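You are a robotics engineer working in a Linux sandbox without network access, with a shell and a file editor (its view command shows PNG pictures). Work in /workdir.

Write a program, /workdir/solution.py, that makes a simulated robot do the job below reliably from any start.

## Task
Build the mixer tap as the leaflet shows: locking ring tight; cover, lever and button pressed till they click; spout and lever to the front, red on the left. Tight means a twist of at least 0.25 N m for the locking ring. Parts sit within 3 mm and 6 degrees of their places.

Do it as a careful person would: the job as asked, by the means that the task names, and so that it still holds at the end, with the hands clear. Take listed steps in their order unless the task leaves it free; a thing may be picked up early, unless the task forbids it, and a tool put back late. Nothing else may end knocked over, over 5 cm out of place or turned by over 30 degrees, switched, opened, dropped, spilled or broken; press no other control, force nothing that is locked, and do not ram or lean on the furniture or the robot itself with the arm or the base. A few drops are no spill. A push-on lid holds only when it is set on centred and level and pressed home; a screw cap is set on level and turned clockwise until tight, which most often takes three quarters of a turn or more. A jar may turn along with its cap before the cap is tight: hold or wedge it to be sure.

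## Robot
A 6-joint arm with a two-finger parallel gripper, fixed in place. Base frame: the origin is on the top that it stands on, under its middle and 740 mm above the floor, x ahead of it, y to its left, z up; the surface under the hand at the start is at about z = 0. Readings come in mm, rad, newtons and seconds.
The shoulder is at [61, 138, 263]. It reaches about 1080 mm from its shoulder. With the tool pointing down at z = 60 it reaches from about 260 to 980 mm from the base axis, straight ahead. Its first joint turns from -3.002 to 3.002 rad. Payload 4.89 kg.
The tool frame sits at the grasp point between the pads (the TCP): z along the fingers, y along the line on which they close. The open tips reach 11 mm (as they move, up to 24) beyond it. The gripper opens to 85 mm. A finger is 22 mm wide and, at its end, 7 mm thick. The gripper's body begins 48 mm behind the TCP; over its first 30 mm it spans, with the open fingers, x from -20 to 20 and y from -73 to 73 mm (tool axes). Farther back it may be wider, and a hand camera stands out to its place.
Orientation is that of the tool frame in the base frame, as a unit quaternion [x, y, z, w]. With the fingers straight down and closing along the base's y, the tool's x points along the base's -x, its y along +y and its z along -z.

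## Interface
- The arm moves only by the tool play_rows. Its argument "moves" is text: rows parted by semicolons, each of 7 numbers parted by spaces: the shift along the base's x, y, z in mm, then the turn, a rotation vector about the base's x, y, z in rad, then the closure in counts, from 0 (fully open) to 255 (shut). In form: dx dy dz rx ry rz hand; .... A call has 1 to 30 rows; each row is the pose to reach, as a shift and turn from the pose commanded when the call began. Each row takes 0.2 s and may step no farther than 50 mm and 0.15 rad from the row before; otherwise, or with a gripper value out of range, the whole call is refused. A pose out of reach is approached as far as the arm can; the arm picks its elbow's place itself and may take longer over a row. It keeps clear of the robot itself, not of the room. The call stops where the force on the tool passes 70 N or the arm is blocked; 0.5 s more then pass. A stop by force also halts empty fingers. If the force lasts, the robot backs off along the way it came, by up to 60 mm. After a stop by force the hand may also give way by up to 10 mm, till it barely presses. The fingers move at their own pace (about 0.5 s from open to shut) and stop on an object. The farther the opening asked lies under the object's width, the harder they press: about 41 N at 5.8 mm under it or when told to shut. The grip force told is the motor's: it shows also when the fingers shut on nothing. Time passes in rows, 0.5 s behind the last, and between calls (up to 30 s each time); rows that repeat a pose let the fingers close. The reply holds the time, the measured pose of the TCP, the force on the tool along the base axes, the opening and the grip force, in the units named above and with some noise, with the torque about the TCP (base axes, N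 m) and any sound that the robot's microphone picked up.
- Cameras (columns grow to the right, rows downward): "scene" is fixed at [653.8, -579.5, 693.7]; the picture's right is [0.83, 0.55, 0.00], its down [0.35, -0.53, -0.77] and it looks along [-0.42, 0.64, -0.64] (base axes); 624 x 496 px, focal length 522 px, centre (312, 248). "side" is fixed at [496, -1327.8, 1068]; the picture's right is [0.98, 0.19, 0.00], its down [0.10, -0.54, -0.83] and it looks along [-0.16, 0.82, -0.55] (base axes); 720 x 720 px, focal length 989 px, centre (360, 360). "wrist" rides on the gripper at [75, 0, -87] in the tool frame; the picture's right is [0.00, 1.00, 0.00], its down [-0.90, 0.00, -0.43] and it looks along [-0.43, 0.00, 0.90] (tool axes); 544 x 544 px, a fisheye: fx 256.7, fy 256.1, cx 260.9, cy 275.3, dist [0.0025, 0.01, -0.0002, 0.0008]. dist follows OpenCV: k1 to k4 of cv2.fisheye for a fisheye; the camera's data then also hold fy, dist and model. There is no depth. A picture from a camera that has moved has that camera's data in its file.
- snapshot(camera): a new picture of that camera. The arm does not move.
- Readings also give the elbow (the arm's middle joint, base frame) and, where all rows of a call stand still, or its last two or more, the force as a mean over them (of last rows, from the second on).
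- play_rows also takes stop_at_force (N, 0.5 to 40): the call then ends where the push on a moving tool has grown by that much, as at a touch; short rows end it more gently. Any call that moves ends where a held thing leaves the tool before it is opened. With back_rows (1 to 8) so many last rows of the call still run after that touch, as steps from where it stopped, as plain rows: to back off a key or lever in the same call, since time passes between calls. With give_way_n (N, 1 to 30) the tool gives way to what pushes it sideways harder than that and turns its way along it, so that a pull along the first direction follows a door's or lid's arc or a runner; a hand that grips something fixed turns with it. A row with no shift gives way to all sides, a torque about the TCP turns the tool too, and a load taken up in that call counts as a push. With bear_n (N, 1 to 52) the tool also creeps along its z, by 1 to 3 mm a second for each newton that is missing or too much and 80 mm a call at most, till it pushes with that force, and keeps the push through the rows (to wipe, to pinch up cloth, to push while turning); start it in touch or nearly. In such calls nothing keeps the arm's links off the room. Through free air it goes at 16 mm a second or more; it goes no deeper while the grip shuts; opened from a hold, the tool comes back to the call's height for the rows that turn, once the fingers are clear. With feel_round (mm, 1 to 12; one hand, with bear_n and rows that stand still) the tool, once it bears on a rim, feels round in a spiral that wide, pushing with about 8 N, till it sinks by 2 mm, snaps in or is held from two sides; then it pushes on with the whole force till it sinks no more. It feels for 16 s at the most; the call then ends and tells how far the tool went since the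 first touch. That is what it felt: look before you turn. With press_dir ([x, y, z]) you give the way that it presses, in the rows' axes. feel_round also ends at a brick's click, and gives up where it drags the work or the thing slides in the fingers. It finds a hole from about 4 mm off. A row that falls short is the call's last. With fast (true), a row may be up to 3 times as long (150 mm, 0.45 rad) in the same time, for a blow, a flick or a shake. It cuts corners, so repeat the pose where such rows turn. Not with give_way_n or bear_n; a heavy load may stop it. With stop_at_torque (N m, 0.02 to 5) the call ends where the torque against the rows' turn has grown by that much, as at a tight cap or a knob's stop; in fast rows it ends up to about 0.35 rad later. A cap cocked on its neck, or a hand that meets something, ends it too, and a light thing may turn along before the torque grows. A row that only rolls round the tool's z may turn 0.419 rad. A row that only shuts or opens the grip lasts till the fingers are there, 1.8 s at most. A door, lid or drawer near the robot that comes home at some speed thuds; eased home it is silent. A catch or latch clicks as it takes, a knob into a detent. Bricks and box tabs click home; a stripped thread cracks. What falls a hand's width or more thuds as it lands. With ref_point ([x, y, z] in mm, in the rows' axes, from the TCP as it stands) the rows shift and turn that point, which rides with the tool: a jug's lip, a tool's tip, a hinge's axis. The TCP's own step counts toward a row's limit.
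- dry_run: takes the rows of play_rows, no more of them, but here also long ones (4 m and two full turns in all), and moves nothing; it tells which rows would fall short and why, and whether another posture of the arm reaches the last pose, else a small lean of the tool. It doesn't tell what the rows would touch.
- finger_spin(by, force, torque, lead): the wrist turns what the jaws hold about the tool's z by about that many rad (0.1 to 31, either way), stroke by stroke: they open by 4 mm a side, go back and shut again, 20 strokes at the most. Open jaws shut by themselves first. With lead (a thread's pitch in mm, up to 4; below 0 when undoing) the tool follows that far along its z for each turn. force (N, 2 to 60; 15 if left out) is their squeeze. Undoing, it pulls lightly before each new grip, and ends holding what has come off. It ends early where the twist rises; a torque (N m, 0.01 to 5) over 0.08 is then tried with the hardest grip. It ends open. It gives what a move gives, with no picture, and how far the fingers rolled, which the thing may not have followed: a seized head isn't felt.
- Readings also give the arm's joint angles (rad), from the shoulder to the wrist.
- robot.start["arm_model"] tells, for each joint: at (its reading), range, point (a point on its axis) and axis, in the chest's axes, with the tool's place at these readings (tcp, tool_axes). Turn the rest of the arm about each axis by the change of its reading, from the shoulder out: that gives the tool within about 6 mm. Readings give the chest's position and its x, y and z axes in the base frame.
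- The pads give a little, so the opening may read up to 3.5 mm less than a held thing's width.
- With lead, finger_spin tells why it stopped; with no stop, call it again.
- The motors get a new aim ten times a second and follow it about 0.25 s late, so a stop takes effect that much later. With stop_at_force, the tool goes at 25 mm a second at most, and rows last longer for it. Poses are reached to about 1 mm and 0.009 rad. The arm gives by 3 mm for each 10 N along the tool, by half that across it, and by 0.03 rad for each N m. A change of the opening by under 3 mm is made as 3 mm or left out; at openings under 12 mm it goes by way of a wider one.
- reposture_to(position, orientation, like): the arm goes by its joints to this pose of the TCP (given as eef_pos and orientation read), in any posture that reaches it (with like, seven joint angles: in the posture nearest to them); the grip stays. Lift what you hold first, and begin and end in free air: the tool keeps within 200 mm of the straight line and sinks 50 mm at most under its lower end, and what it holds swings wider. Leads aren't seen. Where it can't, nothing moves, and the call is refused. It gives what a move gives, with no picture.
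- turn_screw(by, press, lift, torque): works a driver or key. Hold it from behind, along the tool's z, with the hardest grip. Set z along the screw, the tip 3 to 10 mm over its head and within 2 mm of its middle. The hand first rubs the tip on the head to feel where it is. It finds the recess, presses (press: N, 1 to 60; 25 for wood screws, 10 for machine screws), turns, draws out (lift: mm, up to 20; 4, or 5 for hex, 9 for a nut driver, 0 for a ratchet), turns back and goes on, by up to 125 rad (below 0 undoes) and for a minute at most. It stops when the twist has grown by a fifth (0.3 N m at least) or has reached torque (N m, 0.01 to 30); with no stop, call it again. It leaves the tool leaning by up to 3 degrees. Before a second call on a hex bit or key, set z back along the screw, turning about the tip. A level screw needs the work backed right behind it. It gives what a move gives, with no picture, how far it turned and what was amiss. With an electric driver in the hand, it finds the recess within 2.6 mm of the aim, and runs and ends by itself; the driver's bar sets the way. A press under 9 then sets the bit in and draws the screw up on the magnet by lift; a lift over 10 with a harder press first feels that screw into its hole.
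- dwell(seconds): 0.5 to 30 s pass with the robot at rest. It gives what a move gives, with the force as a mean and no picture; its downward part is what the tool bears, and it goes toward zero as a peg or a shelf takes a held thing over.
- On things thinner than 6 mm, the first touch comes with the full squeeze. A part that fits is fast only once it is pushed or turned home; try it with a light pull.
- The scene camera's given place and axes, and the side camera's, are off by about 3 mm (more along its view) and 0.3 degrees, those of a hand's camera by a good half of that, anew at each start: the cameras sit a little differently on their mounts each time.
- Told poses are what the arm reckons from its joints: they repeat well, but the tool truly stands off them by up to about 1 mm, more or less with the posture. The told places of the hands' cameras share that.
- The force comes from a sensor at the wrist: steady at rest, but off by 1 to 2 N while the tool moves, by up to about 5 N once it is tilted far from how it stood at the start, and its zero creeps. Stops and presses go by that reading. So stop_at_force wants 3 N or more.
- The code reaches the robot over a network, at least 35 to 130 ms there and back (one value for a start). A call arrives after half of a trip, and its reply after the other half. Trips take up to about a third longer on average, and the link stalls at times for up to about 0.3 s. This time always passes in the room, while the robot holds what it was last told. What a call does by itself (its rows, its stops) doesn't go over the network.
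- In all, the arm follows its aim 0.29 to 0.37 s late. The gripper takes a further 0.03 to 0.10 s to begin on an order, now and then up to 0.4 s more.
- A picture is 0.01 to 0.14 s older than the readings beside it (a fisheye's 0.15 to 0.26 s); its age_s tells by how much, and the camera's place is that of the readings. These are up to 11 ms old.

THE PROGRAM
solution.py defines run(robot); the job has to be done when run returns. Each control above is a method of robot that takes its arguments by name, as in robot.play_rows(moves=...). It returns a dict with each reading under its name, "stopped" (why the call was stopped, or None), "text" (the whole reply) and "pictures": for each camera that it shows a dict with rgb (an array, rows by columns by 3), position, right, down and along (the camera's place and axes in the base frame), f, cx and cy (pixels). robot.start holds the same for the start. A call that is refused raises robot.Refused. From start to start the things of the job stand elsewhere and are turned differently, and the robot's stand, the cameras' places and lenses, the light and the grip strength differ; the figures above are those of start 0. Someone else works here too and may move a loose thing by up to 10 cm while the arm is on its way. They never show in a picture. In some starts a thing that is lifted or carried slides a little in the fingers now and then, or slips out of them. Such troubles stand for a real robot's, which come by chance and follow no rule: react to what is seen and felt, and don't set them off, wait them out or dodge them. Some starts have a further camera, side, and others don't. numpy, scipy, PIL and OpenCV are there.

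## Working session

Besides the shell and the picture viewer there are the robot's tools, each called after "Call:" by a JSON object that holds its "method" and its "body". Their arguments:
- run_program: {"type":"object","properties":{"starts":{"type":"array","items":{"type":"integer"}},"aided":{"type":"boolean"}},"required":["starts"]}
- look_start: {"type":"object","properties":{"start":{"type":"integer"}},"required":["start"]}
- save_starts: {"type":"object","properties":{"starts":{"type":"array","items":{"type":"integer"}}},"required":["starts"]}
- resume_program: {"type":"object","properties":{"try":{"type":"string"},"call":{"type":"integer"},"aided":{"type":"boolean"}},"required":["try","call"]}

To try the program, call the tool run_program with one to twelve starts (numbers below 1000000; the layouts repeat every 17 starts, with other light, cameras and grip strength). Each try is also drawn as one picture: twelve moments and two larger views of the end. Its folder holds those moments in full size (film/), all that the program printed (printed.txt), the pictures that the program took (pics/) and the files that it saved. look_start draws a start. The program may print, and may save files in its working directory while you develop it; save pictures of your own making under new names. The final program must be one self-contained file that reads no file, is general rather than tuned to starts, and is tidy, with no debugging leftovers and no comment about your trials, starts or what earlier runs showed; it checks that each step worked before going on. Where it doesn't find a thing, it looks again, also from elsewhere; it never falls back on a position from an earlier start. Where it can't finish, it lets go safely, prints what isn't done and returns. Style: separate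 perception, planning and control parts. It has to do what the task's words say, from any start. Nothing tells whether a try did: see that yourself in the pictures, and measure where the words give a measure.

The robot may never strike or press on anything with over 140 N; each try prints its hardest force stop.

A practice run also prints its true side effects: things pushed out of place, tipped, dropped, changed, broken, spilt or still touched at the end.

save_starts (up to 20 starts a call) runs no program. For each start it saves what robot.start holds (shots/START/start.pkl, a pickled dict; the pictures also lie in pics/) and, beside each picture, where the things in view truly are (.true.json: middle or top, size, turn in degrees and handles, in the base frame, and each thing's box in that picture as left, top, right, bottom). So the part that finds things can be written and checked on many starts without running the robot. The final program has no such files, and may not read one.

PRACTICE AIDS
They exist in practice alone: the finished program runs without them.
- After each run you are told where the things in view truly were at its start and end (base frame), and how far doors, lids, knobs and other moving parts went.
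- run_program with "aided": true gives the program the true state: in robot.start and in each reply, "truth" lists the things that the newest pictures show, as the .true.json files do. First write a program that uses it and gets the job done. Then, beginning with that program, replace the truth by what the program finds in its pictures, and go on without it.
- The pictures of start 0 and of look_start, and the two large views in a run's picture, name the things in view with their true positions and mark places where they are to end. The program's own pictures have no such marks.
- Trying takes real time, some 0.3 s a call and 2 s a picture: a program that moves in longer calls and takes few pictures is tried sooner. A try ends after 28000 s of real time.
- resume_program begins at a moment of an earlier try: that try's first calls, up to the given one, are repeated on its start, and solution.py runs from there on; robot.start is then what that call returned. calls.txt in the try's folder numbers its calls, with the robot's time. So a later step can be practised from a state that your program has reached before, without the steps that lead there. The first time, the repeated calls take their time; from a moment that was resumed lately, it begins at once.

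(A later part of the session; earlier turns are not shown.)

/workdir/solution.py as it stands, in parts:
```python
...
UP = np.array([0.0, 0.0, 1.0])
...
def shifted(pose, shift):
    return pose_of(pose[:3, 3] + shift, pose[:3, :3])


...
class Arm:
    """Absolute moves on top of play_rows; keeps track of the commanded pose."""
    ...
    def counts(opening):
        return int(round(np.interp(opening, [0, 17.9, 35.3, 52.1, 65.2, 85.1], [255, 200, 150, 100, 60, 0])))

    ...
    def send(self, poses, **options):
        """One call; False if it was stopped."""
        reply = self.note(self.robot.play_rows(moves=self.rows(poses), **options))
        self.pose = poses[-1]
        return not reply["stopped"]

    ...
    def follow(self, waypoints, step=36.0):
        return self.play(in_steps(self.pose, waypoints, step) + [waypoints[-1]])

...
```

```bash
cd /workdir; for s in 18 19 20 23 25 26 32; do echo "== $s"; grep -E 'STEP|hand|gap|ended|clicked|seated|rolled|Trying|TRUTH' runs/014_start$s/printed.txt | cut -c1-150 | grep -v '^      ' | awk '/STEP/{printf "\n%s:", $2; next}{gsub(/^ +/,""); printf " %s;", $0}' ; echo; done | cut -c1-420
```

```text
== 18

slip: TRUTH slip ring [214.0, 236.0, 19.0] -> [214.0, 237.0, 22.0] yaw -79.0 -80.0 tilt 7; TRUTH slip ring [214.0, 237.0, 22.0] -> [352.0, -120.0, 127.0] yaw -80.0 -106.0 tilt 7; hand slip ring close 0.45 [0.0 0.4 0.1 | -0.1 0.0 0.0] loose 0.49 [-2.8 -0.2 7.5 | -0.2 6.7 0.0]; lowered gap -0.1; ended off [-0.4 -0.3  0.1]; clicked False; TRUTH slip ring [352.0, -120.0, 127.0] -> [353.0, -120.0, 39.0] yaw -106.0 -107.0 
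spout: TRUTH swivel spout [318.0, 129.0, 35.0] -> [302.0, -120.0, 150.0] yaw -79.0 -90.0 tilt 2; hand spout close 0.68 [-0.1 0.1 0.2 | -0.1 0.1 0.0] loose 0.70 [-2.3 0.4 1.8 | -1.0 0.6 -0.4]; lowered gap 44.0; felt gap -0.5; ended off [-1.1 -1.   0.5]; clicked False; TRUTH swivel spout [302.0, -120.0, 150.0] -> [302.0, -120.0, 70.0] yaw -90.0 -90.0 tilt 2; seated spout 0.75 [0.3 -0.4 -1.0 | -0.1 1.3 0.3];
cartridge: TRUTH ceramic cartridge [382.0, 234.0, 44.0] -> [350.0, -120.0, 157.0] yaw -178.0 -90.0 tilt 0; hand cartridge close 0.19 [-0.0 0.2 -0.0 | -0.2 0.1 0.1] loose 0.22 [3.3 0.4 7.3 | 0.4 -14.5 0.1]; lowered gap -1.0; ended off [-0.4 -0.2  1. ]; clicked False; TRUTH ceramic cartridge [350.0, -120.0, 157.0] -> [351.0, -120.0, 111.0] yaw -90.0 -90.0 tilt 0; seated spout 0.70 [0.2 -0.1 -2.0 | 0.1 0.8 0.2]; seated 
locking: TRUTH locking ring [210.0, -307.0, 21.0] -> [352.0, -120.0, 176.0] yaw 67.0 151.0 tilt 1; hand locking ring close 0.59 [-0.2 0.4 -0.2 | -0.1 -0.0 -0.0] loose 0.59 [1.3 0.1 -2.3 | -0.9 1.9 0.0]; lowered gap -0.4; ended off [-0.5  0.4  0.4]; clicked False; rolled 17.4 True; TRUTH locking ring [352.0, -120.0, 176.0] -> [353.0, -120.0, 108.0] yaw 151.0 130.0 tilt 0; seated spout 0.41 [0.4 -0.5 -3.1 | -0.0 0.7 -0
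cover: TRUTH dome cover [240.0, -429.0, 23.0] -> [352.0, -119.0, 177.0] yaw -98.0 -10.0 tilt 0; hand cover close 0.49 [0.3 0.1 0.3 | -0.0 0.1 0.0] loose 0.48 [0.4 0.1 0.5 | -0.4 -0.1 0.0]; lowered gap 0.7; pressed gap -5.7; ended off [-0.5  0.2  5.7]; clicked False; TRUTH dome cover [352.0, -119.0, 177.0] -> [353.0, -120.0, 112.0] yaw -10.0 -9.0 tilt 0; seated spout 0.22 [-0.1 0.8 -1.8 | 0.3 0.4 -1.0]; seated cover 0
lever: TRUTH tap lever [366.0, -467.0, 30.0] -> [312.0, -119.0, 184.0] yaw -54.0 -90.0 tilt 0; hand lever close 0.68 [0.1 0.3 -0.3 | -0.0 0.0 0.1] loose 0.66 [-0.3 0.4 -1.2 | -1.9 3.1 0.0]; lowered gap 1.4; pressed gap 0.0; ended off [-0.4 -0.7 -0. ]; clicked True; TRUTH tap lever [312.0, -119.0, 184.0] -> [313.0, -120.0, 153.0] yaw -90.0 -90.0 tilt 0; seated spout 0.00 [0.1 0.4 -0.8 | 0.2 0.0 0.2]; seated lever 0.68
button: TRUTH index button [241.0, -507.0, 16.0] -> [353.0, -119.0, 182.0] yaw -102.0 -90.0 tilt 2; hand button close 0.77 [-0.3 0.1 -0.2 | 0.0 0.0 0.1] loose 0.78 [0.5 0.1 -0.9 | 0.6 5.0 0.2]; lowered gap 5.0; felt gap -0.3; ended off [-0.   0.   0.3]; clicked True; TRUTH index button [353.0, -119.0, 182.0] -> [353.0, -120.0, 160.0] yaw -90.0 -90.0 tilt 0; seated spout 0.06 [-0.1 -0.7 0.0 | -0.3 0.3 0.2]; seated but
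== 19

slip: TRUTH slip ring [227.0, 402.0, 20.0] -> [352.0, 79.0, 126.0] yaw -88.0 -127.0 tilt 0; hand slip ring close 0.60 [0.0 -0.0 -0.4 | -0.0 -0.1 -0.0] loose 0.66 [0.2 -0.1 -1.0 | -0.2 -1.8 0.0]; lowered gap 0.3; ended off [ 0.1  0.1 -0.3]; clicked False; TRUTH slip ring [352.0, 79.0, 126.0] -> [353.0, 80.0, 39.0] yaw -127.0 -127.0 tilt 0; seated slip ring 0.29 [0.5 0.1 -2.3 | 0.1 -0.1 -3.5];
spout: TRUTH swivel spout [315.0, 280.0, 35.0] -> [303.0, 77.0, 128.0] yaw -87.0 -89.0 tilt 23; TRUTH ceramic cartridge [313.0, 342.0, 44.0] -> [320.0, 340.0, 44.0] yaw -160.0 -159.0 tilt 0; TRUTH spout board [289.0, 339.0, 19.0] -> [297.0, 336.0, 19.0] yaw -88.0 -87.0 tilt 0; hand spout close 0.15 [0.2 -0.1 0.2 | -0.0 -0.0 -0.0] loose 0.50 [4.8 0.1 6.5 | 2.1 -11.9 0.8]; lowered gap 61.4; felt gap -4.6; ended off [-4
cartridge: TRUTH ceramic cartridge [319.0, 339.0, 44.0] -> [351.0, 80.0, 157.0] yaw -160.0 -90.0 tilt 0; hand cartridge close 0.19 [0.1 -0.3 -0.0 | -0.1 -0.0 0.0] loose 0.23 [3.7 -0.5 14.7 | -0.7 4.8 0.7]; lowered gap -0.6; ended off [-0.6 -0.3  0.6]; clicked False; TRUTH ceramic cartridge [351.0, 80.0, 157.0] -> [352.0, 80.0, 111.0] yaw -90.0 -90.0 tilt 0; seated spout 0.18 [0.4 0.0 -1.1 | 0.0 0.4 0.3]; seated cartr
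locking: TRUTH locking ring [326.0, -96.0, 21.0] -> [352.0, 80.0, 176.0] yaw 51.0 97.0 tilt 0; hand locking ring close 0.59 [0.2 0.0 -0.1 | -0.0 -0.1 -0.0] loose 0.61 [1.3 0.1 -1.7 | 0.1 1.8 0.0]; lowered gap -0.7; ended off [-1.  -0.4  0.5]; clicked False; rolled 17.6 True; TRUTH locking ring [352.0, 80.0, 176.0] -> [353.0, 80.0, 108.0] yaw 97.0 77.0 tilt 0; seated spout 0.19 [-0.1 -0.0 -0.0 | -0.1 0.3 0.1]; seated 
cover: Trying again: the fingers did not close on the cover.;
cover: TRUTH index button [253.0, -308.0, 16.0] -> [256.0, -309.0, 16.0] yaw -6.0 -5.0 tilt 0; Trying again: the arm was stopped on its way.;
cover: TRUTH dome cover [424.0, -276.0, 23.0] -> [420.0, -256.0, 23.0] yaw -34.0 -52.0 tilt 0; TRUTH dome cover [420.0, -255.0, 23.0] -> [353.0, 80.0, 177.0] yaw -52.0 -113.0 tilt 0; hand cover close 0.59 [0.1 -0.1 0.3 | -0.0 0.1 0.0] loose 0.60 [0.2 -0.3 0.1 | -0.5 1.0 0.0]; lowered gap 0.5; pressed gap -6.0; ended off [-0.7 -0.3  6. ]; clicked False; TRUTH dome cover [353.0, 80.0, 177.0] -> [353.0, 80.0, 112.0] yaw
lever: TRUTH tap lever [370.0, -178.0, 30.0] -> [311.0, 80.0, 182.0] yaw 94.0 -89.0 tilt 0; hand lever close 0.57 [0.3 -0.3 0.2 | 0.1 -0.0 -0.2] loose 0.72 [2.3 -0.3 1.1 | 1.2 -2.1 0.1]; lowered gap 1.5; pressed gap -2.2; ended off [-0.8 -0.1  2.2]; clicked True; TRUTH tap lever [311.0, 80.0, 182.0] -> [313.0, 80.0, 153.0] yaw -89.0 -90.0 tilt 0; seated spout 0.00 [-0.3 -0.1 0.6 | 0.1 -0.0 0.8]; seated lever 0.71 [-0
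button: TRUTH index button [256.0, -309.0, 17.0] -> [352.0, 80.0, 184.0] yaw -6.0 -91.0 tilt 4; hand button close 0.71 [-0.3 -0.1 -0.2 | 0.0 0.0 -0.0] loose 0.70 [1.6 -0.2 -3.8 | 1.1 0.5 0.5]; lowered gap 3.7; felt gap -1.3; ended off [-0.8  0.9  1.3]; clicked True; TRUTH index button [352.0, 80.0, 184.0] -> [353.0, 80.0, 160.0] yaw -91.0 -91.0 tilt 0; seated spout 0.13 [-0.1 0.2 1.2 | 0.4 0.1 0.6]; seated button 0.3
== 20

slip: TRUTH slip ring [-8.0, 362.0, 20.0] -> [299.0, 199.0, 126.0] yaw -55.0 -87.0 tilt 1; hand slip ring close 0.62 [0.2 -0.5 -0.1 | 0.1 -0.2 -0.0] loose 0.64 [0.5 -0.7 -0.2 | 0.6 -1.4 0.0]; lowered gap 0.3; ended off [-0.7  0.1 -0.3]; clicked False; TRUTH slip ring [299.0, 199.0, 126.0] -> [299.0, 200.0, 39.0] yaw -87.0 -88.0 tilt 0; seated slip ring 0.27 [0.4 0.0 -0.8 | -0.0 0.1 -3.6];
spout: TRUTH swivel spout [130.0, 310.0, 35.0] -> [261.0, 165.0, 137.0] yaw -54.0 -47.0 tilt 15; TRUTH ceramic cartridge [107.0, 387.0, 44.0] -> [111.0, 388.0, 44.0] yaw 105.0 105.0 tilt 0; TRUTH spout board [77.0, 345.0, 19.0] -> [81.0, 345.0, 19.0] yaw -54.0 -54.0 tilt 0; hand spout close 0.09 [0.1 0.1 0.2 | -0.0 0.1 -0.3] loose 0.57 [8.3 -0.1 -0.8 | -0.5 -11.2 0.3]; lowered gap 64.6; felt gap 0.7; ended off [ 1.3 
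cartridge: Trying again: the arm was stopped on its way.;
cartridge: TRUTH ceramic cartridge [111.0, 389.0, 44.0] -> [300.0, 200.0, 156.0] yaw 104.0 -45.0 tilt 0; hand cartridge close 0.09 [-0.1 -0.4 -0.0 | -0.1 0.0 -0.1] loose 0.19 [10.4 0.3 9.4 | -0.7 8.0 -2.7]; lowered gap 18.9; felt gap 19.0; felt gap 19.2; TRUTH ceramic cartridge [300.0, 200.0, 156.0] -> [310.0, 209.0, 167.0] yaw -45.0 -47.0 tilt 7; hand cartridge close 0.10 [0.0 -0.1 -0.0 | 0.0 -0.1 -0.1] loose 0.15 [
locking: Trying again: the arm was stopped on its way.;
locking: TRUTH ceramic cartridge [300.0, 201.0, 127.0] -> [299.0, 200.0, 119.0] yaw -47.0 -50.0 tilt 3; TRUTH locking ring [452.0, 58.0, 21.0] -> [449.0, 60.0, 21.0] yaw -39.0 -39.0 tilt 0; TRUTH locking ring [449.0, 60.0, 21.0] -> [300.0, 200.0, 175.0] yaw -39.0 21.0 tilt 0; hand locking ring close 0.59 [-0.3 -0.5 -0.3 | -0.0 -0.1 -0.0] loose 0.59 [0.7 -1.0 -1.7 | -0.3 1.1 0.0]; lowered gap 11.2; felt gap 3.0; felt 
cover: TRUTH dome cover [400.0, -72.0, 23.0] -> [299.0, 201.0, 177.0] yaw -169.0 -90.0 tilt 0; hand cover close 0.50 [-0.0 -0.2 0.0 | 0.1 0.0 0.0] loose 0.50 [0.1 -0.1 -0.2 | 1.0 0.4 0.0]; lowered gap 1.0; pressed gap -2.7; ended off [ 0.2 -0.   2.7]; clicked True; TRUTH dome cover [299.0, 201.0, 177.0] -> [299.0, 200.0, 111.0] yaw -90.0 -90.0 tilt 0; seated spout 0.45 [-0.3 -0.1 2.1 | -0.0 -0.1 -0.4]; seated cover 0
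lever: TRUTH tap lever [575.0, -21.0, 30.0] -> [272.0, 174.0, 183.0] yaw 82.0 -46.0 tilt 0; hand lever close 0.41 [-0.4 0.4 -0.2 | -0.0 -0.1 -0.4] loose 0.48 [-0.8 -0.6 -1.5 | 0.1 -1.4 1.0]; lowered gap 15.7; felt gap 1.5; ended off [ 1.7  0.6 -1.5]; clicked True; TRUTH tap lever [272.0, 174.0, 183.0] -> [270.0, 172.0, 153.0] yaw -46.0 -44.0 tilt 0; seated spout 0.00 [0.3 0.3 -1.2 | -0.0 0.3 0.7]; seated lever 0.66 [
button: TRUTH index button [395.0, 34.0, 17.0] -> [300.0, 201.0, 183.0] yaw -11.0 -46.0 tilt 3; hand button close 0.64 [-0.3 -0.5 -0.1 | -0.0 0.0 -0.0] loose 0.74 [-6.6 -0.7 8.5 | -0.2 -1.4 0.1]; lowered gap -2.6; pressed gap -2.7; ended off [-0.4  0.   2.7]; clicked False; TRUTH index button [300.0, 201.0, 183.0] -> [294.0, 197.0, 167.0] yaw -46.0 -46.0 tilt 0; seated spout 0.00 [0.3 0.6 -1.8 | 0.3 0.1 1.0]; seated 
== 23

slip: TRUTH slip ring [848.0, -214.0, 20.0] -> [479.0, -353.0, 126.0] yaw -168.0 161.0 tilt 3; hand slip ring close 0.54 [-0.4 -0.3 -0.3 | 0.1 0.0 -0.0] loose 0.52 [-3.9 -0.1 9.7 | -0.5 9.5 0.0]; lowered gap 0.5; ended off [-0.4  0.2 -0.5]; clicked False; TRUTH slip ring [479.0, -353.0, 126.0] -> [480.0, -353.0, 39.0] yaw 161.0 159.0 tilt 0; seated slip ring 0.26 [0.6 0.1 -2.0 | 0.1 -0.4 -4.7];
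spout: TRUTH swivel spout [743.0, -322.0, 35.0] -> [480.0, -302.0, 149.0] yaw -168.0 179.0 tilt 0; hand spout close 0.67 [-0.0 -0.3 0.3 | 0.0 -0.4 0.2] loose 0.71 [-2.9 -0.4 3.3 | -1.0 -2.9 0.2]; lowered gap -0.3; ended off [-0.9  0.4  0.3]; clicked False; TRUTH swivel spout [480.0, -302.0, 149.0] -> [481.0, -302.0, 70.0] yaw 179.0 179.0 tilt 2; seated spout 0.72 [0.8 -0.6 -0.2 | 1.1 1.4 0.3];
cartridge: TRUTH ceramic cartridge [820.0, -290.0, 44.0] -> [479.0, -352.0, 157.0] yaw -68.0 -180.0 tilt 0; hand cartridge close 0.15 [-0.6 -0.5 -0.3 | 0.0 0.1 -0.1] loose 0.19 [10.8 0.2 9.8 | -0.5 10.3 0.1]; lowered gap -1.0; ended off [-0.1  0.3  1. ]; clicked False; TRUTH ceramic cartridge [479.0, -352.0, 157.0] -> [480.0, -352.0, 111.0] yaw -180.0 180.0 tilt 0; seated spout 0.69 [1.1 -0.3 0.1 | 0.3 1.1 0.2]; seat
locking: TRUTH locking ring [303.0, -221.0, 21.0] -> [479.0, -353.0, 175.0] yaw -137.0 -156.0 tilt 0; hand locking ring close 0.63 [-0.3 -0.4 -0.1 | 0.0 0.0 -0.0] loose 0.63 [-0.1 -0.8 -0.7 | -0.4 0.8 0.0]; lowered gap -0.3; ended off [0.2 0.9 0.3]; clicked False; rolled 16.9 True; TRUTH locking ring [479.0, -353.0, 175.0] -> [479.0, -353.0, 108.0] yaw -156.0 180.0 tilt 0; seated spout 0.41 [-0.1 1.1 -1.5 | 0.4 0.2 -
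cover: TRUTH dome cover [256.0, -389.0, 23.0] -> [478.0, -353.0, 178.0] yaw -74.0 -91.0 tilt 0; hand cover close 0.55 [-0.1 -0.2 -0.1 | 0.1 0.0 0.0] loose 0.57 [1.0 -0.3 -1.9 | 1.5 2.0 -0.0]; lowered gap 23.4; felt gap 0.2; pressed gap -1.6; ended off [0.3 1.1 1.6]; clicked True; TRUTH dome cover [478.0, -353.0, 178.0] -> [479.0, -353.0, 111.0] yaw -91.0 -92.0 tilt 0; seated spout 0.49 [-1.3 0.2 0.2 | 0.7 0.9 -0.6]; 
lever: TRUTH tap lever [133.0, -321.0, 30.0] -> [478.0, -315.0, 182.0] yaw -23.0 -179.0 tilt 0; hand lever close 0.52 [-0.6 -0.3 -0.1 | 0.0 -0.1 0.3] loose 0.62 [-2.4 -1.0 0.7 | -1.9 2.2 0.3]; lowered gap 2.0; pressed gap -2.2; ended off [-0.8  0.2  2.3]; clicked True; TRUTH tap lever [478.0, -315.0, 182.0] -> [478.0, -314.0, 153.0] yaw -179.0 -179.0 tilt 0; seated spout 0.18 [0.0 -0.0 0.4 | 0.3 0.0 -0.6]; seated lev
button: TRUTH index button [238.0, -215.0, 17.0] -> [477.0, -352.0, 184.0] yaw 77.0 179.0 tilt 3; hand button close 0.62 [-0.5 -0.5 -0.4 | 0.0 0.0 -0.0] loose 0.77 [-4.0 -1.3 4.2 | 1.5 0.9 -0.2]; lowered gap 1.2; pressed gap 1.2; ended off [-0.5  0.2 -1.1]; clicked False; TRUTH index button [477.0, -352.0, 184.0] -> [479.0, -348.0, 167.0] yaw 179.0 180.0 tilt 0; seated spout 0.13 [-0.6 0.1 -2.2 | 0.2 0.6 1.4]; seated
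== 25

slip: TRUTH slip ring [832.0, -217.0, 20.0] -> [480.0, -353.0, 126.0] yaw 167.0 104.0 tilt 0; hand slip ring close 0.46 [0.0 -0.2 0.2 | 0.0 0.1 0.0] loose 0.67 [-1.3 -0.3 -0.8 | -0.4 -1.5 -0.0]; lowered gap 0.5; ended off [-0.1  0.1 -0.5]; clicked False; TRUTH slip ring [480.0, -353.0, 126.0] -> [480.0, -352.0, 39.0] yaw 104.0 104.0 tilt 0; seated slip ring 0.29 [0.5 -0.2 -2.3 | 0.2 -0.5 -3.4];
spout: TRUTH swivel spout [692.0, -269.0, 35.0] -> [480.0, -303.0, 130.0] yaw 167.0 180.0 tilt 20; hand spout close 0.13 [0.4 0.0 0.5 | 0.0 0.1 -0.1] loose 0.68 [2.3 -0.0 10.4 | 1.8 -13.1 0.6]; lowered gap 57.1; felt gap 32.9; felt gap 26.6; TRUTH swivel spout [480.0, -303.0, 130.0] -> [480.0, -299.0, 151.0] yaw 180.0 -180.0 tilt 9; hand spout close 0.60 [-0.1 0.1 0.1 | 0.0 -0.1 -0.1] loose 0.79 [8.5 -0.2 -4.3 | 1.2 
cartridge: TRUTH ceramic cartridge [844.0, -303.0, 44.0] -> [480.0, -352.0, 157.0] yaw 88.0 -180.0 tilt 0; hand cartridge close 0.24 [-0.7 -0.4 -0.3 | -0.1 0.0 0.2] loose 0.25 [-1.1 -0.7 -0.2 | -0.8 0.4 2.1]; lowered gap -0.6; ended off [-0.1 -0.3  0.6]; clicked False; TRUTH ceramic cartridge [480.0, -352.0, 157.0] -> [480.0, -352.0, 111.0] yaw -180.0 -179.0 tilt 0; seated spout 0.73 [0.8 0.1 0.5 | 0.1 0.7 0.4]; seat
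locking: TRUTH locking ring [148.0, -252.0, 21.0] -> [480.0, -352.0, 174.0] yaw -10.0 -7.0 tilt 0; hand locking ring close 0.57 [-0.1 -0.3 0.1 | 0.1 0.0 0.0] loose 0.59 [-0.8 -0.3 1.1 | 0.5 -1.3 0.1]; lowered gap 0.5; ended off [ 0.2  0.3 -0.5]; clicked False; rolled 16.8 True; TRUTH locking ring [480.0, -352.0, 174.0] -> [480.0, -353.0, 108.0] yaw -7.0 -26.0 tilt 0; seated spout 0.40 [0.2 -0.1 -0.5 | -0.1 -0.2 0.1];
cover: TRUTH dome cover [236.0, -256.0, 23.0] -> [480.0, -353.0, 177.0] yaw 20.0 5.0 tilt 0; hand cover close 0.54 [0.1 -0.3 0.0 | -0.0 -0.0 0.0] loose 0.55 [0.7 -0.4 -0.8 | -0.5 0.8 0.0]; lowered gap 0.7; pressed gap -7.8; ended off [-0.4  0.1  7.8]; clicked False; TRUTH dome cover [480.0, -353.0, 177.0] -> [480.0, -353.0, 112.0] yaw 5.0 0.0 tilt 0; seated spout 0.49 [-0.1 0.4 1.6 | 0.6 0.4 -0.1]; seated cover 0.71 
lever: TRUTH tap lever [118.0, -347.0, 30.0] -> [479.0, -315.0, 187.0] yaw 97.0 -180.0 tilt 0; hand lever close 0.32 [0.0 0.3 -0.1 | 0.0 -0.1 -0.4] loose 0.45 [0.2 0.8 -0.8 | 3.1 6.7 1.7]; lowered gap 5.7; felt gap -0.2; pressed gap -3.9; ended off [-1.7  0.2  3.8]; clicked True; TRUTH tap lever [479.0, -315.0, 187.0] -> [478.0, -313.0, 153.0] yaw -180.0 -178.0 tilt 0; seated spout 0.00 [-0.9 0.8 -1.5 | 0.5 0.4 -0.3]
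button: TRUTH index button [210.0, -324.0, 17.0] -> [480.0, -353.0, 184.0] yaw -116.0 -179.0 tilt 3; hand button close 0.41 [-0.0 -0.5 -0.0 | -0.0 -0.0 0.2] loose 0.78 [-4.3 -1.1 3.3 | -0.9 -0.4 -0.5]; lowered gap 0.9; pressed gap 0.7; ended off [-0.1  0.2 -0.7]; clicked False; TRUTH index button [480.0, -353.0, 184.0] -> [480.0, -353.0, 161.0] yaw -179.0 174.0 tilt 0; seated spout 0.00 [0.1 1.1 1.1 | 0.6 0.1 -0.4]; 
== 26

slip: TRUTH slip ring [230.0, 856.0, 20.0] -> [354.0, 480.0, 125.0] yaw -104.0 165.0 tilt 0; hand slip ring close 0.59 [-0.4 -0.4 -0.6 | 0.0 -0.2 -0.0] loose 0.63 [-0.2 -0.3 -1.0 | 1.1 -0.9 0.0]; lowered gap 0.2; ended off [-0.1  0.1 -0.2]; clicked False; TRUTH slip ring [354.0, 480.0, 125.0] -> [353.0, 479.0, 39.0] yaw 165.0 164.0 tilt 0; seated slip ring 0.29 [0.6 0.3 -1.8 | 0.0 0.0 -0.9];
spout: TRUTH swivel spout [281.0, 714.0, 35.0] -> [302.0, 479.0, 149.0] yaw -104.0 -90.0 tilt 0; hand spout close 0.76 [-0.0 -0.3 0.5 | 0.1 -0.1 0.1] loose 0.77 [-2.4 -0.0 3.2 | -0.9 -2.1 -0.0]; lowered gap -0.2; ended off [-1.1  0.1  0.2]; clicked False; TRUTH swivel spout [302.0, 479.0, 149.0] -> [302.0, 480.0, 70.0] yaw -90.0 -90.0 tilt 2; seated spout 0.77 [0.6 -0.2 -1.1 | -0.6 0.5 0.4];
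cartridge: TRUTH ceramic cartridge [227.0, 793.0, 44.0] -> [352.0, 479.0, 157.0] yaw -13.0 -89.0 tilt 0; hand cartridge close 0.22 [-0.3 -0.7 -0.2 | -0.2 -0.0 0.1] loose 0.24 [2.2 -0.8 -3.5 | 0.3 -2.9 1.0]; lowered gap -1.2; ended off [0.2 0.5 1.2]; clicked False; TRUTH ceramic cartridge [352.0, 479.0, 157.0] -> [352.0, 480.0, 111.0] yaw -89.0 -89.0 tilt 0; seated spout 0.73 [0.8 -0.0 -0.3 | 0.4 1.6 -0.4]; seated car
locking: TRUTH locking ring [389.0, 302.0, 21.0] -> [353.0, 480.0, 174.0] yaw 99.0 85.0 tilt 0; hand locking ring close 0.62 [0.2 -0.7 0.3 | 0.0 0.2 0.0] loose 0.61 [-0.5 -0.6 1.3 | -0.4 0.2 0.0]; lowered gap 0.9; ended off [ 0.3  0.1 -0.9]; clicked False; rolled 16.7 True; TRUTH locking ring [353.0, 480.0, 174.0] -> [354.0, 479.0, 108.0] yaw 85.0 69.0 tilt 0; seated spout 0.43 [-0.1 0.3 -0.4 | 0.6 0.1 -0.0]; seated 
cover: TRUTH dome cover [397.0, 89.0, 23.0] -> [353.0, 478.0, 177.0] yaw 17.0 13.0 tilt 0; hand cover close 0.61 [0.2 -0.5 0.1 | 0.1 0.0 0.0] loose 0.63 [-0.3 -0.7 0.8 | -0.0 -0.7 0.0]; lowered gap 0.5; pressed gap -8.9; ended off [-1.2  0.7  8.9]; clicked True; TRUTH dome cover [353.0, 478.0, 177.0] -> [354.0, 479.0, 111.0] yaw 13.0 14.0 tilt 0; seated spout 0.51 [-1.0 -0.0 1.6 | 0.2 0.8 0.1]; seated cover 0.68 [-0.
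lever: TRUTH tap lever [315.0, 103.0, 30.0] -> [313.0, 478.0, 183.0] yaw -2.0 -90.0 tilt 0; hand lever close 0.75 [-0.1 -0.3 -0.5 | 0.0 -0.1 -0.5] loose 0.74 [-0.2 -0.4 -0.7 | 0.3 0.3 -0.3]; lowered gap 4.2; felt gap 1.9; pressed gap -1.7; ended off [-0.4  1.2  1.7]; clicked True; TRUTH tap lever [313.0, 478.0, 183.0] -> [314.0, 479.0, 153.0] yaw -90.0 -90.0 tilt 0; seated spout 0.09 [-0.2 -0.1 1.4 | 0.4 0.0 0.1]; se
button: TRUTH index button [405.0, 179.0, 16.0] -> [352.0, 479.0, 183.0] yaw 143.0 -90.0 tilt 0; hand button close 0.58 [-0.6 0.2 -0.4 | 0.0 0.0 0.0] loose 0.62 [-0.4 0.9 -1.9 | 0.3 -3.6 -0.6]; lowered gap 3.8; felt gap -0.9; ended off [-0.6 -1.2  0.9]; clicked True; TRUTH index button [352.0, 479.0, 183.0] -> [354.0, 479.0, 160.0] yaw -90.0 -90.0 tilt 0; seated spout 0.13 [-0.1 -0.3 0.3 | 0.4 0.1 0.3]; seated button
== 32

slip: TRUTH slip ring [253.0, 525.0, 19.0] -> [352.0, 179.0, 125.0] yaw -89.0 -157.0 tilt 1; hand slip ring close 0.60 [-0.0 -0.3 -0.3 | 0.0 -0.2 -0.0] loose 0.65 [0.1 -0.4 -0.5 | 0.6 -2.2 0.0]; lowered gap -0.4; ended off [-0.5  0.5  0.4]; clicked False; TRUTH slip ring [352.0, 179.0, 125.0] -> [353.0, 179.0, 39.0] yaw -157.0 -158.0 tilt 0; seated slip ring 0.28 [0.7 0.3 -2.7 | 0.2 -0.2 -4.4];
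spout: TRUTH swivel spout [339.0, 402.0, 35.0] -> [302.0, 179.0, 149.0] yaw -89.0 -90.0 tilt 1; hand spout close 0.70 [-0.2 -0.3 0.5 | -0.0 -0.1 -0.0] loose 0.71 [-2.1 -0.4 1.9 | 0.4 0.1 0.1]; lowered gap -0.6; ended off [-0.6 -0.4  0.6]; clicked False; TRUTH swivel spout [302.0, 179.0, 149.0] -> [302.0, 180.0, 70.0] yaw -90.0 -90.0 tilt 2; seated spout 0.78 [0.5 -0.2 -0.5 | -0.5 0.8 0.4];
cartridge: TRUTH ceramic cartridge [290.0, 463.0, 44.0] -> [349.0, 179.0, 157.0] yaw 71.0 -90.0 tilt 0; hand cartridge close 0.29 [0.4 -0.3 0.2 | 0.1 -0.1 -0.0] loose 0.30 [1.7 -0.1 -1.0 | 1.3 -1.1 1.1]; lowered gap -1.1; ended off [-0.9 -0.4  1.1]; clicked False; TRUTH ceramic cartridge [349.0, 179.0, 157.0] -> [351.0, 180.0, 111.0] yaw -90.0 -90.0 tilt 0; seated spout 0.72 [0.6 -0.0 -0.7 | 0.3 0.6 -0.5]; seated car
locking: TRUTH locking ring [235.0, -90.0, 21.0] -> [351.0, 179.0, 176.0] yaw -142.0 -70.0 tilt 0; hand locking ring close 0.55 [0.8 -0.0 0.4 | 0.0 0.0 0.0] loose 0.69 [3.8 -0.5 -3.0 | -0.6 3.6 -0.2]; lowered gap 8.6; felt gap 3.0; felt gap 2.9; TRUTH slip ring [354.0, 180.0, 39.0] -> [362.0, 180.0, 39.0] yaw -157.0 -157.0 tilt 1; TRUTH swivel spout [302.0, 180.0, 70.0] -> [310.0, 179.0, 70.0] yaw -90.0 -89.0 tilt 2;
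locking: TRUTH slip ring [370.0, 180.0, 39.0] -> [387.0, 168.0, 39.0] yaw -156.0 -159.0 tilt 1; TRUTH swivel spout [318.0, 179.0, 70.0] -> [335.0, 170.0, 70.0] yaw -89.0 -92.0 tilt 2; TRUTH ceramic cartridge [368.0, 180.0, 111.0] -> [385.0, 168.0, 111.0] yaw -87.0 -89.0 tilt 0; TRUTH locking ring [371.0, 180.0, 171.0] -> [352.0, -43.0, 21.0] yaw -67.0 -100.0 tilt 0; TRUTH tap body [347.0, 180.0, 53.0] -> [364.0, 169.
cover: TRUTH dome cover [363.0, -105.0, 23.0] -> [384.0, 167.0, 178.0] yaw -179.0 -136.0 tilt 0; hand cover close 0.53 [0.2 -0.3 0.1 | 0.0 -0.0 0.0] loose 0.53 [0.6 -0.2 -0.3 | 0.4 0.4 0.0]; lowered gap 22.3; felt gap -0.1; pressed gap -2.5; ended off [-0.9  0.9  2.5]; clicked True; TRUTH dome cover [384.0, 167.0, 178.0] -> [386.0, 167.0, 111.0] yaw -136.0 -136.0 tilt 0; seated spout 0.51 [-0.8 0.1 2.5 | 0.4 0.2 -0.4
lever: TRUTH tap lever [373.0, -197.0, 30.0] -> [343.0, 168.0, 182.0] yaw 98.0 -92.0 tilt 0; hand lever close 0.26 [0.0 -0.3 0.1 | 0.0 0.0 -0.3] loose 0.59 [-3.9 -0.7 9.8 | -1.1 -9.6 0.4]; lowered gap 8.9; felt gap 1.0; pressed gap -6.7; ended off [-6.7  0.9  5.6]; clicked False; TRUTH tap lever [343.0, 168.0, 182.0] -> [345.0, 167.0, 153.0] yaw -92.0 -90.0 tilt 4; seated spout 0.00 [0.1 0.5 -0.3 | 0.4 -0.2 -0.6]; se
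button: TRUTH index button [428.0, -94.0, 17.0] -> [384.0, 166.0, 183.0] yaw -132.0 -90.0 tilt 2; hand button close 0.68 [0.2 -0.1 0.1 | 0.0 -0.0 -0.2] loose 0.70 [-0.6 -0.0 1.8 | -1.3 3.2 -2.7]; lowered gap -0.3; ended off [-1.  -0.2  0.3]; clicked True; TRUTH index button [384.0, 166.0, 183.0] -> [385.0, 167.0, 161.0] yaw -90.0 -90.0 tilt 1; seated spout 0.25 [0.2 0.1 0.2 | 0.1 0.5 -0.4]; seated button 0.48 [-0.1 -
```

```bash
cd /workdir; for s in 19 20; do echo "== $s"; awk '/STEP spout/{f=1} f{print} /hand spout/{if(f) exit}' runs/014_start$s/printed.txt | tail -12 | cut -c1-170; done; grep -n -B6 -A3 'Trying again' runs/014_start19/printed.txt runs/014_start20/printed.txt -h | cut -c1-200
```

```text
== 19
      t79 [364.1 282.4  93.3] F[-0.1 -0.3  0.4] w64.9 
      t82 [363.6 282.3  48.1] F[-0.3 -0.2  0.2] w64.9 
      t84 [363.6 282.3  48.1] F[-0.5 -0.3  0.2] w64.9 
      t85 [363.6 282.2  48.3] F[-0.1 -0.4  0.4] w52.7 
      picture
      t89 [351.5  79.7 159.9] F[-0.5  0.5 -2.9] w52.5 
      picture
   TRUTH swivel spout [315.0, 280.0, 35.0] -> [303.0, 77.0, 128.0] yaw -87.0 -89.0 tilt 23
   TRUTH ceramic cartridge [313.0, 342.0, 44.0] -> [320.0, 340.0, 44.0] yaw -160.0 -159.0 tilt 0
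   TRUTH spout board [289.0, 339.0, 19.0] -> [297.0, 336.0, 19.0] yaw -88.0 -87.0 tilt 0
   plate 0.49 [0.2 0.3 -0.0 | -0.0 0.0 0.0]
   hand spout close 0.15 [0.2 -0.1 0.2 | -0.0 -0.0 -0.0] loose 0.50 [4.8 0.1 6.5 | 2.1 -11.9 0.8]
== 20
      t79 [171.8 339.9  93.1] F[-0.4 -0.4 -0.7] w65.1 
      t82 [171.7 339.6  47.8] F[-0.2  0.1 -0.3] w65.1 
      t83 [171.7 339.7  47.8] F[-0.2  0.  -0.2] w65.1 
      t85 [171.7 339.6  48. ] F[-0.3 -0.8  1.3] w52.9 
      picture
      t88 [299.3 200.4 159.3] F[-0.6  0.5 -2.6] w52.9 
      picture
   TRUTH swivel spout [130.0, 310.0, 35.0] -> [261.0, 165.0, 137.0] yaw -54.0 -47.0 tilt 15
   TRUTH ceramic cartridge [107.0, 387.0, 44.0] -> [111.0, 388.0, 44.0] yaw 105.0 105.0 tilt 0
   TRUTH spout board [77.0, 345.0, 19.0] -> [81.0, 345.0, 19.0] yaw -54.0 -54.0 tilt 0
   plate 0.49 [-0.5 -0.1 0.0 | -0.0 0.0 -0.0]
   hand spout close 0.09 [0.1 0.1 0.2 | -0.0 0.1 -0.3] loose 0.57 [8.3 -0.1 -0.8 | -0.5 -11.2 0.3]
171-      picture
172-   both 0.81 [ 421.  -276.2   37.9] tilt 0.9 [-0.2 0.0 -0.5 | 0.1 -0.9 0.6]
173-      t272 [ 420.7 -275.6   68.9] F[-0.7  0.3  0.1] w71.2 
174-      t275 [ 421.  -276.3   33.3] F[-0.9  0.3  0.4] w71.2 
175-      t276 [ 420.9 -276.3   33.4] F[-0.6  0.2  0.3] w71.2 
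176-      t282 [ 420.7 -276.3   33.7] F[-2.1  0.4  1.1] w64.5 
177:Trying again: the fingers did not close on the cover.
178-      t284 [ 420.7 -276.3   33.6] F[-1.   0.1  0.3] w76.4 
179-      t285 [ 420.4 -276.    80.8] F[-0.6 -0.2 -0.5] w76.4 
180-STEP cover
--
189-      t293 [ 423.7 -275.4   67.8] F[-1.   0.5 -0.1] w71.2 
190-      t296 [ 424.2 -275.5   32.2] F[-0.9  0.1  0. ] w71.2 
191-      t297 [ 424.2 -275.5   32.2] F[-0.9  0.1 -0.2] w71.2 
192-      t299 [ 424.3 -275.6   32.3] F[-0.7  0.4  0.3] w58.4 
193-      picture
194-      t301 [ 412.6 -221.   135.6] F[-0.9  0.   0.2] w48.3 stopped in row 6: the held thing left the tool; the commanded pose is now the measured one
195:Trying again: the arm was stopped on its way.
196-      t302 [ 412.7 -220.9  135.7] F[-0.8 -0.1  0. ] w60.5 
197-STEP cover
198-      t306 [371.1 283.1 225.4] F[-0.8  0.2 -0.1] w85.3 
--
101-      t121 [110.  387.4 116.5] F[-0.7  0.4 -0.2] w21.8 
102-      t123 [110.4 388.1  85.5] F[0.  0.5 0.7] w21.8 
103-      t124 [110.4 388.1  85.7] F[-0.1  0.3  0.4] w21.8 
104-      t126 [110.4 388.1  85.6] F[-0.2  0.1  0.7] w9.2 
105-      picture
106-      t127 [129.5 368.5 133.6] F[0.  0.5 0.7] w0.0 stopped in row 5: the held thing left the tool; the commanded pose is now the measured one
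107:Trying again: the arm was stopped on its way.
108-      t128 [129.6 368.6 133.7] F[0.1 0.7 0.6] w11.8 
109-STEP cartridge
110-      t132 [ 88.1 436.1 242.7] F[ 0.2 -0.2  0. ] w85.1 
--
193-      t264 [453.1  57.7  65.9] F[0.  0.3 0.2] w63.3 
194-      t266 [453.2  57.7  36.5] F[-0.1  0.4 -0.5] w63.3 
195-      t267 [453.2  57.7  36.6] F[-0.2  0.4 -0.5] w63.3 
196-      t269 [453.2  57.6  36.8] F[-0.5 -0.6  0.8] w49.6 
197-      picture
198-      t272 [302.8 199.2 194.4] F[ 8.1 -8.2  5.4] w49.6 
199:Trying again: the arm was stopped on its way.
200-      t276 [450.5  59.8  47.7] F[-0.2 -0.2 -0.4] w49.6 
201-      t278 [450.3  59.9  37.3] F[0.1 0.3 0.5] w49.6 stopped in row 7: FORCE; 's line, as far along as the tool got
202-      t279 [450.3  59.9  37.3] F[-0.4  0.1  0.2] w62.2 
```

```bash
cd /workdir; head -c 1500 runs/014_start19/calls.txt; ls runs/014_start19/film | head -20
```

```text
1 1.4 s play_rows
2 1.5 s snapshot
3 2.6 s dry_run
4 4.8 s play_rows
5 4.9 s snapshot
6 5.2 s dry_run
7 7.7 s play_rows
8 7.8 s snapshot
9 8.0 s dry_run
10 10.4 s play_rows
11 10.5 s snapshot
12 10.8 s dry_run
13 14.4 s play_rows
14 14.5 s snapshot
15 14.7 s dry_run
16 18.3 s play_rows
17 18.4 s snapshot
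18 18.7 s dry_run
19 22.5 s play_rows
20 24.5 s play_rows
21 24.6 s snapshot
22 26.8 s dry_run
23 30.8 s play_rows
24 32.8 s play_rows
25 32.9 s snapshot
26 35.0 s dry_run
27 38.9 s play_rows
28 41.3 s play_rows
29 41.5 s snapshot
30 41.8 s dry_run
31 41.9 s dry_run
32 43.5 s play_rows
33 43.6 s snapshot
34 45.4 s play_rows
35 47.2 s play_rows
36 48.4 s play_rows
37 49.8 s play_rows
38 50.0 s snapshot
39 53.9 s play_rows
40 55.3 s play_rows
41 55.4 s snapshot
42 56.8 s play_rows
43 58.4 s play_rows
44 64.4 s play_rows
45 65.8 s play_rows
46 67.4 s play_rows
47 67.5 s snapshot
48 71.9 s dry_run
49 74.6 s play_rows
50 74.7 s snapshot
51 75.0 s dry_run
52 75.1 s dry_run
53 77.3 s play_rows
54 77.4 s snapshot
55 79.3 s play_rows
56 82.5 s play_rows
57 83.7 s play_rows
58 85.1 s play_rows
59 85.2 s snapshot
60 88.7 s play_rows
61 88.8 s snapshot
62 92.8 s play_rows
63 94.6 s play_rows
64 96.3 s play_rows
65 106.5 s play_rows
66 107.9 s play_rows
67 109.9 s play_rows
68 110.0 s snapshot
69 110.3 s dry_run
70 113.1 s play_rows
71 113.2 s snapshot
72 113.5 s dry_run
73 115.1 s play_rows
74 115.2 s snapshot
75 115.5 s dry_run
76 115.6 s dry_run
77 119.4 s play_rows
78 120.4 s play_row00_0s.png
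01_18s.png
02_39s.png
03_72s.png
04_89s.png
05_113s.png
06_134s.png
07_159s.png
08_257s.png
09_319s.png
10_374s.png
11_430s.png
```

```bash
cd /workdir; cp solution.py /tmp/sol_v014.py; mkdir -p exp; cat > exp/mk.sh <<'EOF'
#!/bin/sh
# usage: exp/mk.sh file.py  -> solution.py = library + experiment
cd /workdir; cat src/[a-z]_*.py $1 > solution.py
EOF
chmod +x exp/mk.sh
cat > exp/e1.py <<'EOF'

def tr(robot,*names):
    r=robot.snapshot(camera='scene')
    for t in r.get('truth',[]):
        if any(n in t['name'] for n in names): print('   ',t['name'],t['centre'],t['yaw'],t['tilt'],end='')
    print()
def run(robot):
    arm=Arm(robot); arm.closure=arm.counts(42)
    tr(robot,'spout')
    for k in range(7):
        arm.send([shifted(arm.pose,UP*4),shifted(arm.pose,UP*8),shifted(arm.pose,UP*8)])
        print(np.round(arm.reading['moment'],3),end='');tr(robot,'spout')
    arm.follow([shifted(arm.pose,[0,-100,60])],25.);tr(robot,'spout')
EOF
exp/mk.sh exp/e1.py; grep -h 'grip yaw' runs/014_start*/printed.txt | awk '{printf "%s/%s ", $3,$5}'; for s in 17 18 19 20 23 25 26 32; do grep -A3 'STEP spout' runs/014_start$s/printed.txt >/dev/null; awk '/STEP spout/{f=1} f&&/grip yaw/{print; exit}' runs/014_start$s/printed.txt; done
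```

```text
-105/0 30/0 30/0 -150/0 0/0 0/0 90/0 90/0 0/0 0/0 -135/0 -15/0 0/0 135/11 90/0 -150/0 -120/0 0/0 -15/0 -105/0 -30/0 0/0 0/0 165/0 165/0 150/0 15/0 0/0 120/0 0/0 0/0 105/0 105/0 -15/0 0/11 150/0 0/0 0/0 90/11 105/0 150/11 0/0 -90/0 0/0 0/0 -165/0 180/0 0/0 135/0 -105/0 0/0 0/0 105/23 120/0 135/0 0/0 30/0    grip yaw 30 lean 0 room 11.6
   grip yaw 0 lean 0 room 14.5
   grip yaw -15 lean 0 room 17.3
   grip yaw -30 lean 0 room 22.1
   grip yaw 0 lean 0 room 26.1
   grip yaw 0 lean 0 room 71.4
   grip yaw 0 lean 0 room 28.3
   grip yaw 0 lean 0 room 28.0
```

Call:
{"method": "resume_program", "body": {"try": "014_start19", "call": 58, "aided": true}}

```text
start 19: the program ran to its end; ended at 98 s after 17 calls; force stops 0; side effects: mx spout is still touched; picture: runs/015_start19/film.png
truly, at the start (base frame, mm): slip ring middle [227.0, 401.0, 19.0], turned -88.0 degrees; swivel spout middle [315.0, 280.0, 35.0], turned -88.0 degrees; ceramic cartridge middle [313.0, 342.0, 44.0], turned -160.0 degrees; locking ring middle [326.0, -96.0, 21.0], turned 51.0 degrees; dome cover middle [422.0, -276.0, 23.0], turned -34.0 degrees; tap lever middle [368.0, -178.0, 30.0], turned 93.0 degrees; index button middle [253.0, -308.0, 16.0], turned -6.0 degrees; leaflet middle [561.0, 84.0, 133.0], turned -91.0 degrees; tap body middle [331.0, 80.0, 53.0], turned -90.0 degrees; lever board middle [320.0, -205.0, 11.0], turned -90.0 degrees
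truly, at the end (base frame, mm): slip ring middle [353.0, 80.0, 39.0], turned -127.0 degrees; swivel spout middle [315.0, 179.0, 143.0], turned -87.0 degrees; ceramic cartridge middle [315.0, 341.0, 44.0], turned -160.0 degrees; locking ring middle [326.0, -96.0, 21.0], turned 51.0 degrees; dome cover middle [422.0, -276.0, 23.0], turned -34.0 degrees; tap lever middle [368.0, -178.0, 30.0], turned 93.0 degrees; index button middle [253.0, -308.0, 16.0], turned -6.0 degrees; tap body middle [331.0, 80.0, 53.0], turned -90.0 degrees; leaflet middle [561.0, 84.0, 133.0], turned -91.0 degrees; spout board middle [292.0, 338.0, 19.0], turned -87.0 degrees; lever board middle [320.0, -205.0, 11.0], turned -90.0 degrees
    swivel spout [315.0, 280.0, 35.0] -87.0 3    spout board [289.0, 339.0, 19.0] -88.0 0
      t87 [363.  282.1  54.6] F[-2.3  0.3 -3.9] w52.7 
[-0.04 -0.1  -0.01]    swivel spout [314.0, 280.0, 37.0] -87.0 7    spout board [289.0, 339.0, 19.0] -88.0 0
      t88 [364.3 281.7  63.8] F[-0.7  0.  -3. ] w52.7 
[ 0.02 -0.18 -0.02]    swivel spout [315.0, 279.0, 43.0] -87.0 11    spout board [292.0, 338.0, 19.0] -87.0 0
      t90 [364.2 281.7  71.9] F[-0.3 -0.1 -2.7] w52.7 
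[ 0.02 -0.15 -0.01]    swivel spout [315.0, 279.0, 51.0] -87.0 11    spout board [292.0, 338.0, 19.0] -87.0 0
      t91 [364.5 281.9  80.4] F[-0.4  0.2 -2.6] w52.7 
[-0.02 -0.17 -0.01]    swivel spout [315.0, 279.0, 59.0] -87.0 11    spout board [292.0, 338.0, 19.0] -87.0 0
      t93 [364.5 281.9  88.4] F[-0.4  0.  -2.9] w52.7 
[ 0.   -0.16  0.  ]    swivel spout [316.0, 279.0, 68.0] -87.0 11    spout board [292.0, 338.0, 19.0] -87.0 0
      t94 [364.1 281.7  96.1] F[-0.5 -0.1 -2.6] w52.7 
[ 0.02 -0.19 -0.01]    swivel spout [315.0, 279.0, 75.0] -87.0 11    spout board [292.0, 338.0, 19.0] -87.0 0
      t96 [364.2 281.5 104.2] F[-0.3 -0.4 -2.6] w52.7 
[ 0.07 -0.15 -0.01]    swivel spout [315.0, 279.0, 83.0] -87.0 11    spout board [292.0, 338.0, 19.0] -87.0 0
      t98 [364.2 182.1 163.9] F[-0.5 -0.1 -2.4] w52.7 
    swivel spout [315.0, 179.0, 143.0] -87.0 11    spout board [292.0, 338.0, 19.0] -87.0 0
```

```bash
cd /workdir; ls runs/014_start26/film runs/014_start26/pics | head -40; python3 -c "
from PIL import Image
import glob
f=sorted(glob.glob('runs/014_start26/film/*.png'))
print([Image.open(x).size for x in f][:3])"
```

```text
runs/014_start26/film:
00_0s.png
01_19s.png
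02_39s.png
03_51s.png
04_75s.png
05_92s.png
06_116s.png
07_140s.png
08_169s.png
09_260s.png
10_310s.png
11_358s.png

runs/014_start26/pics:
000_scene.json
000_scene.png
000_side.json
000_side.png
000_wrist.json
000_wrist.png
002_wrist.json
002_wrist.png
006_wrist.json
006_wrist.png
009_wrist.json
009_wrist.png
013_wrist.json
013_wrist.png
016_wrist.json
016_wrist.png
020_wrist.json
020_wrist.png
025_wrist.json
025_wrist.png
030_wrist.json
030_wrist.png
036_wrist.json
036_wrist.png
041_wrist.json
[(640, 400), (640, 400), (640, 400)]
```

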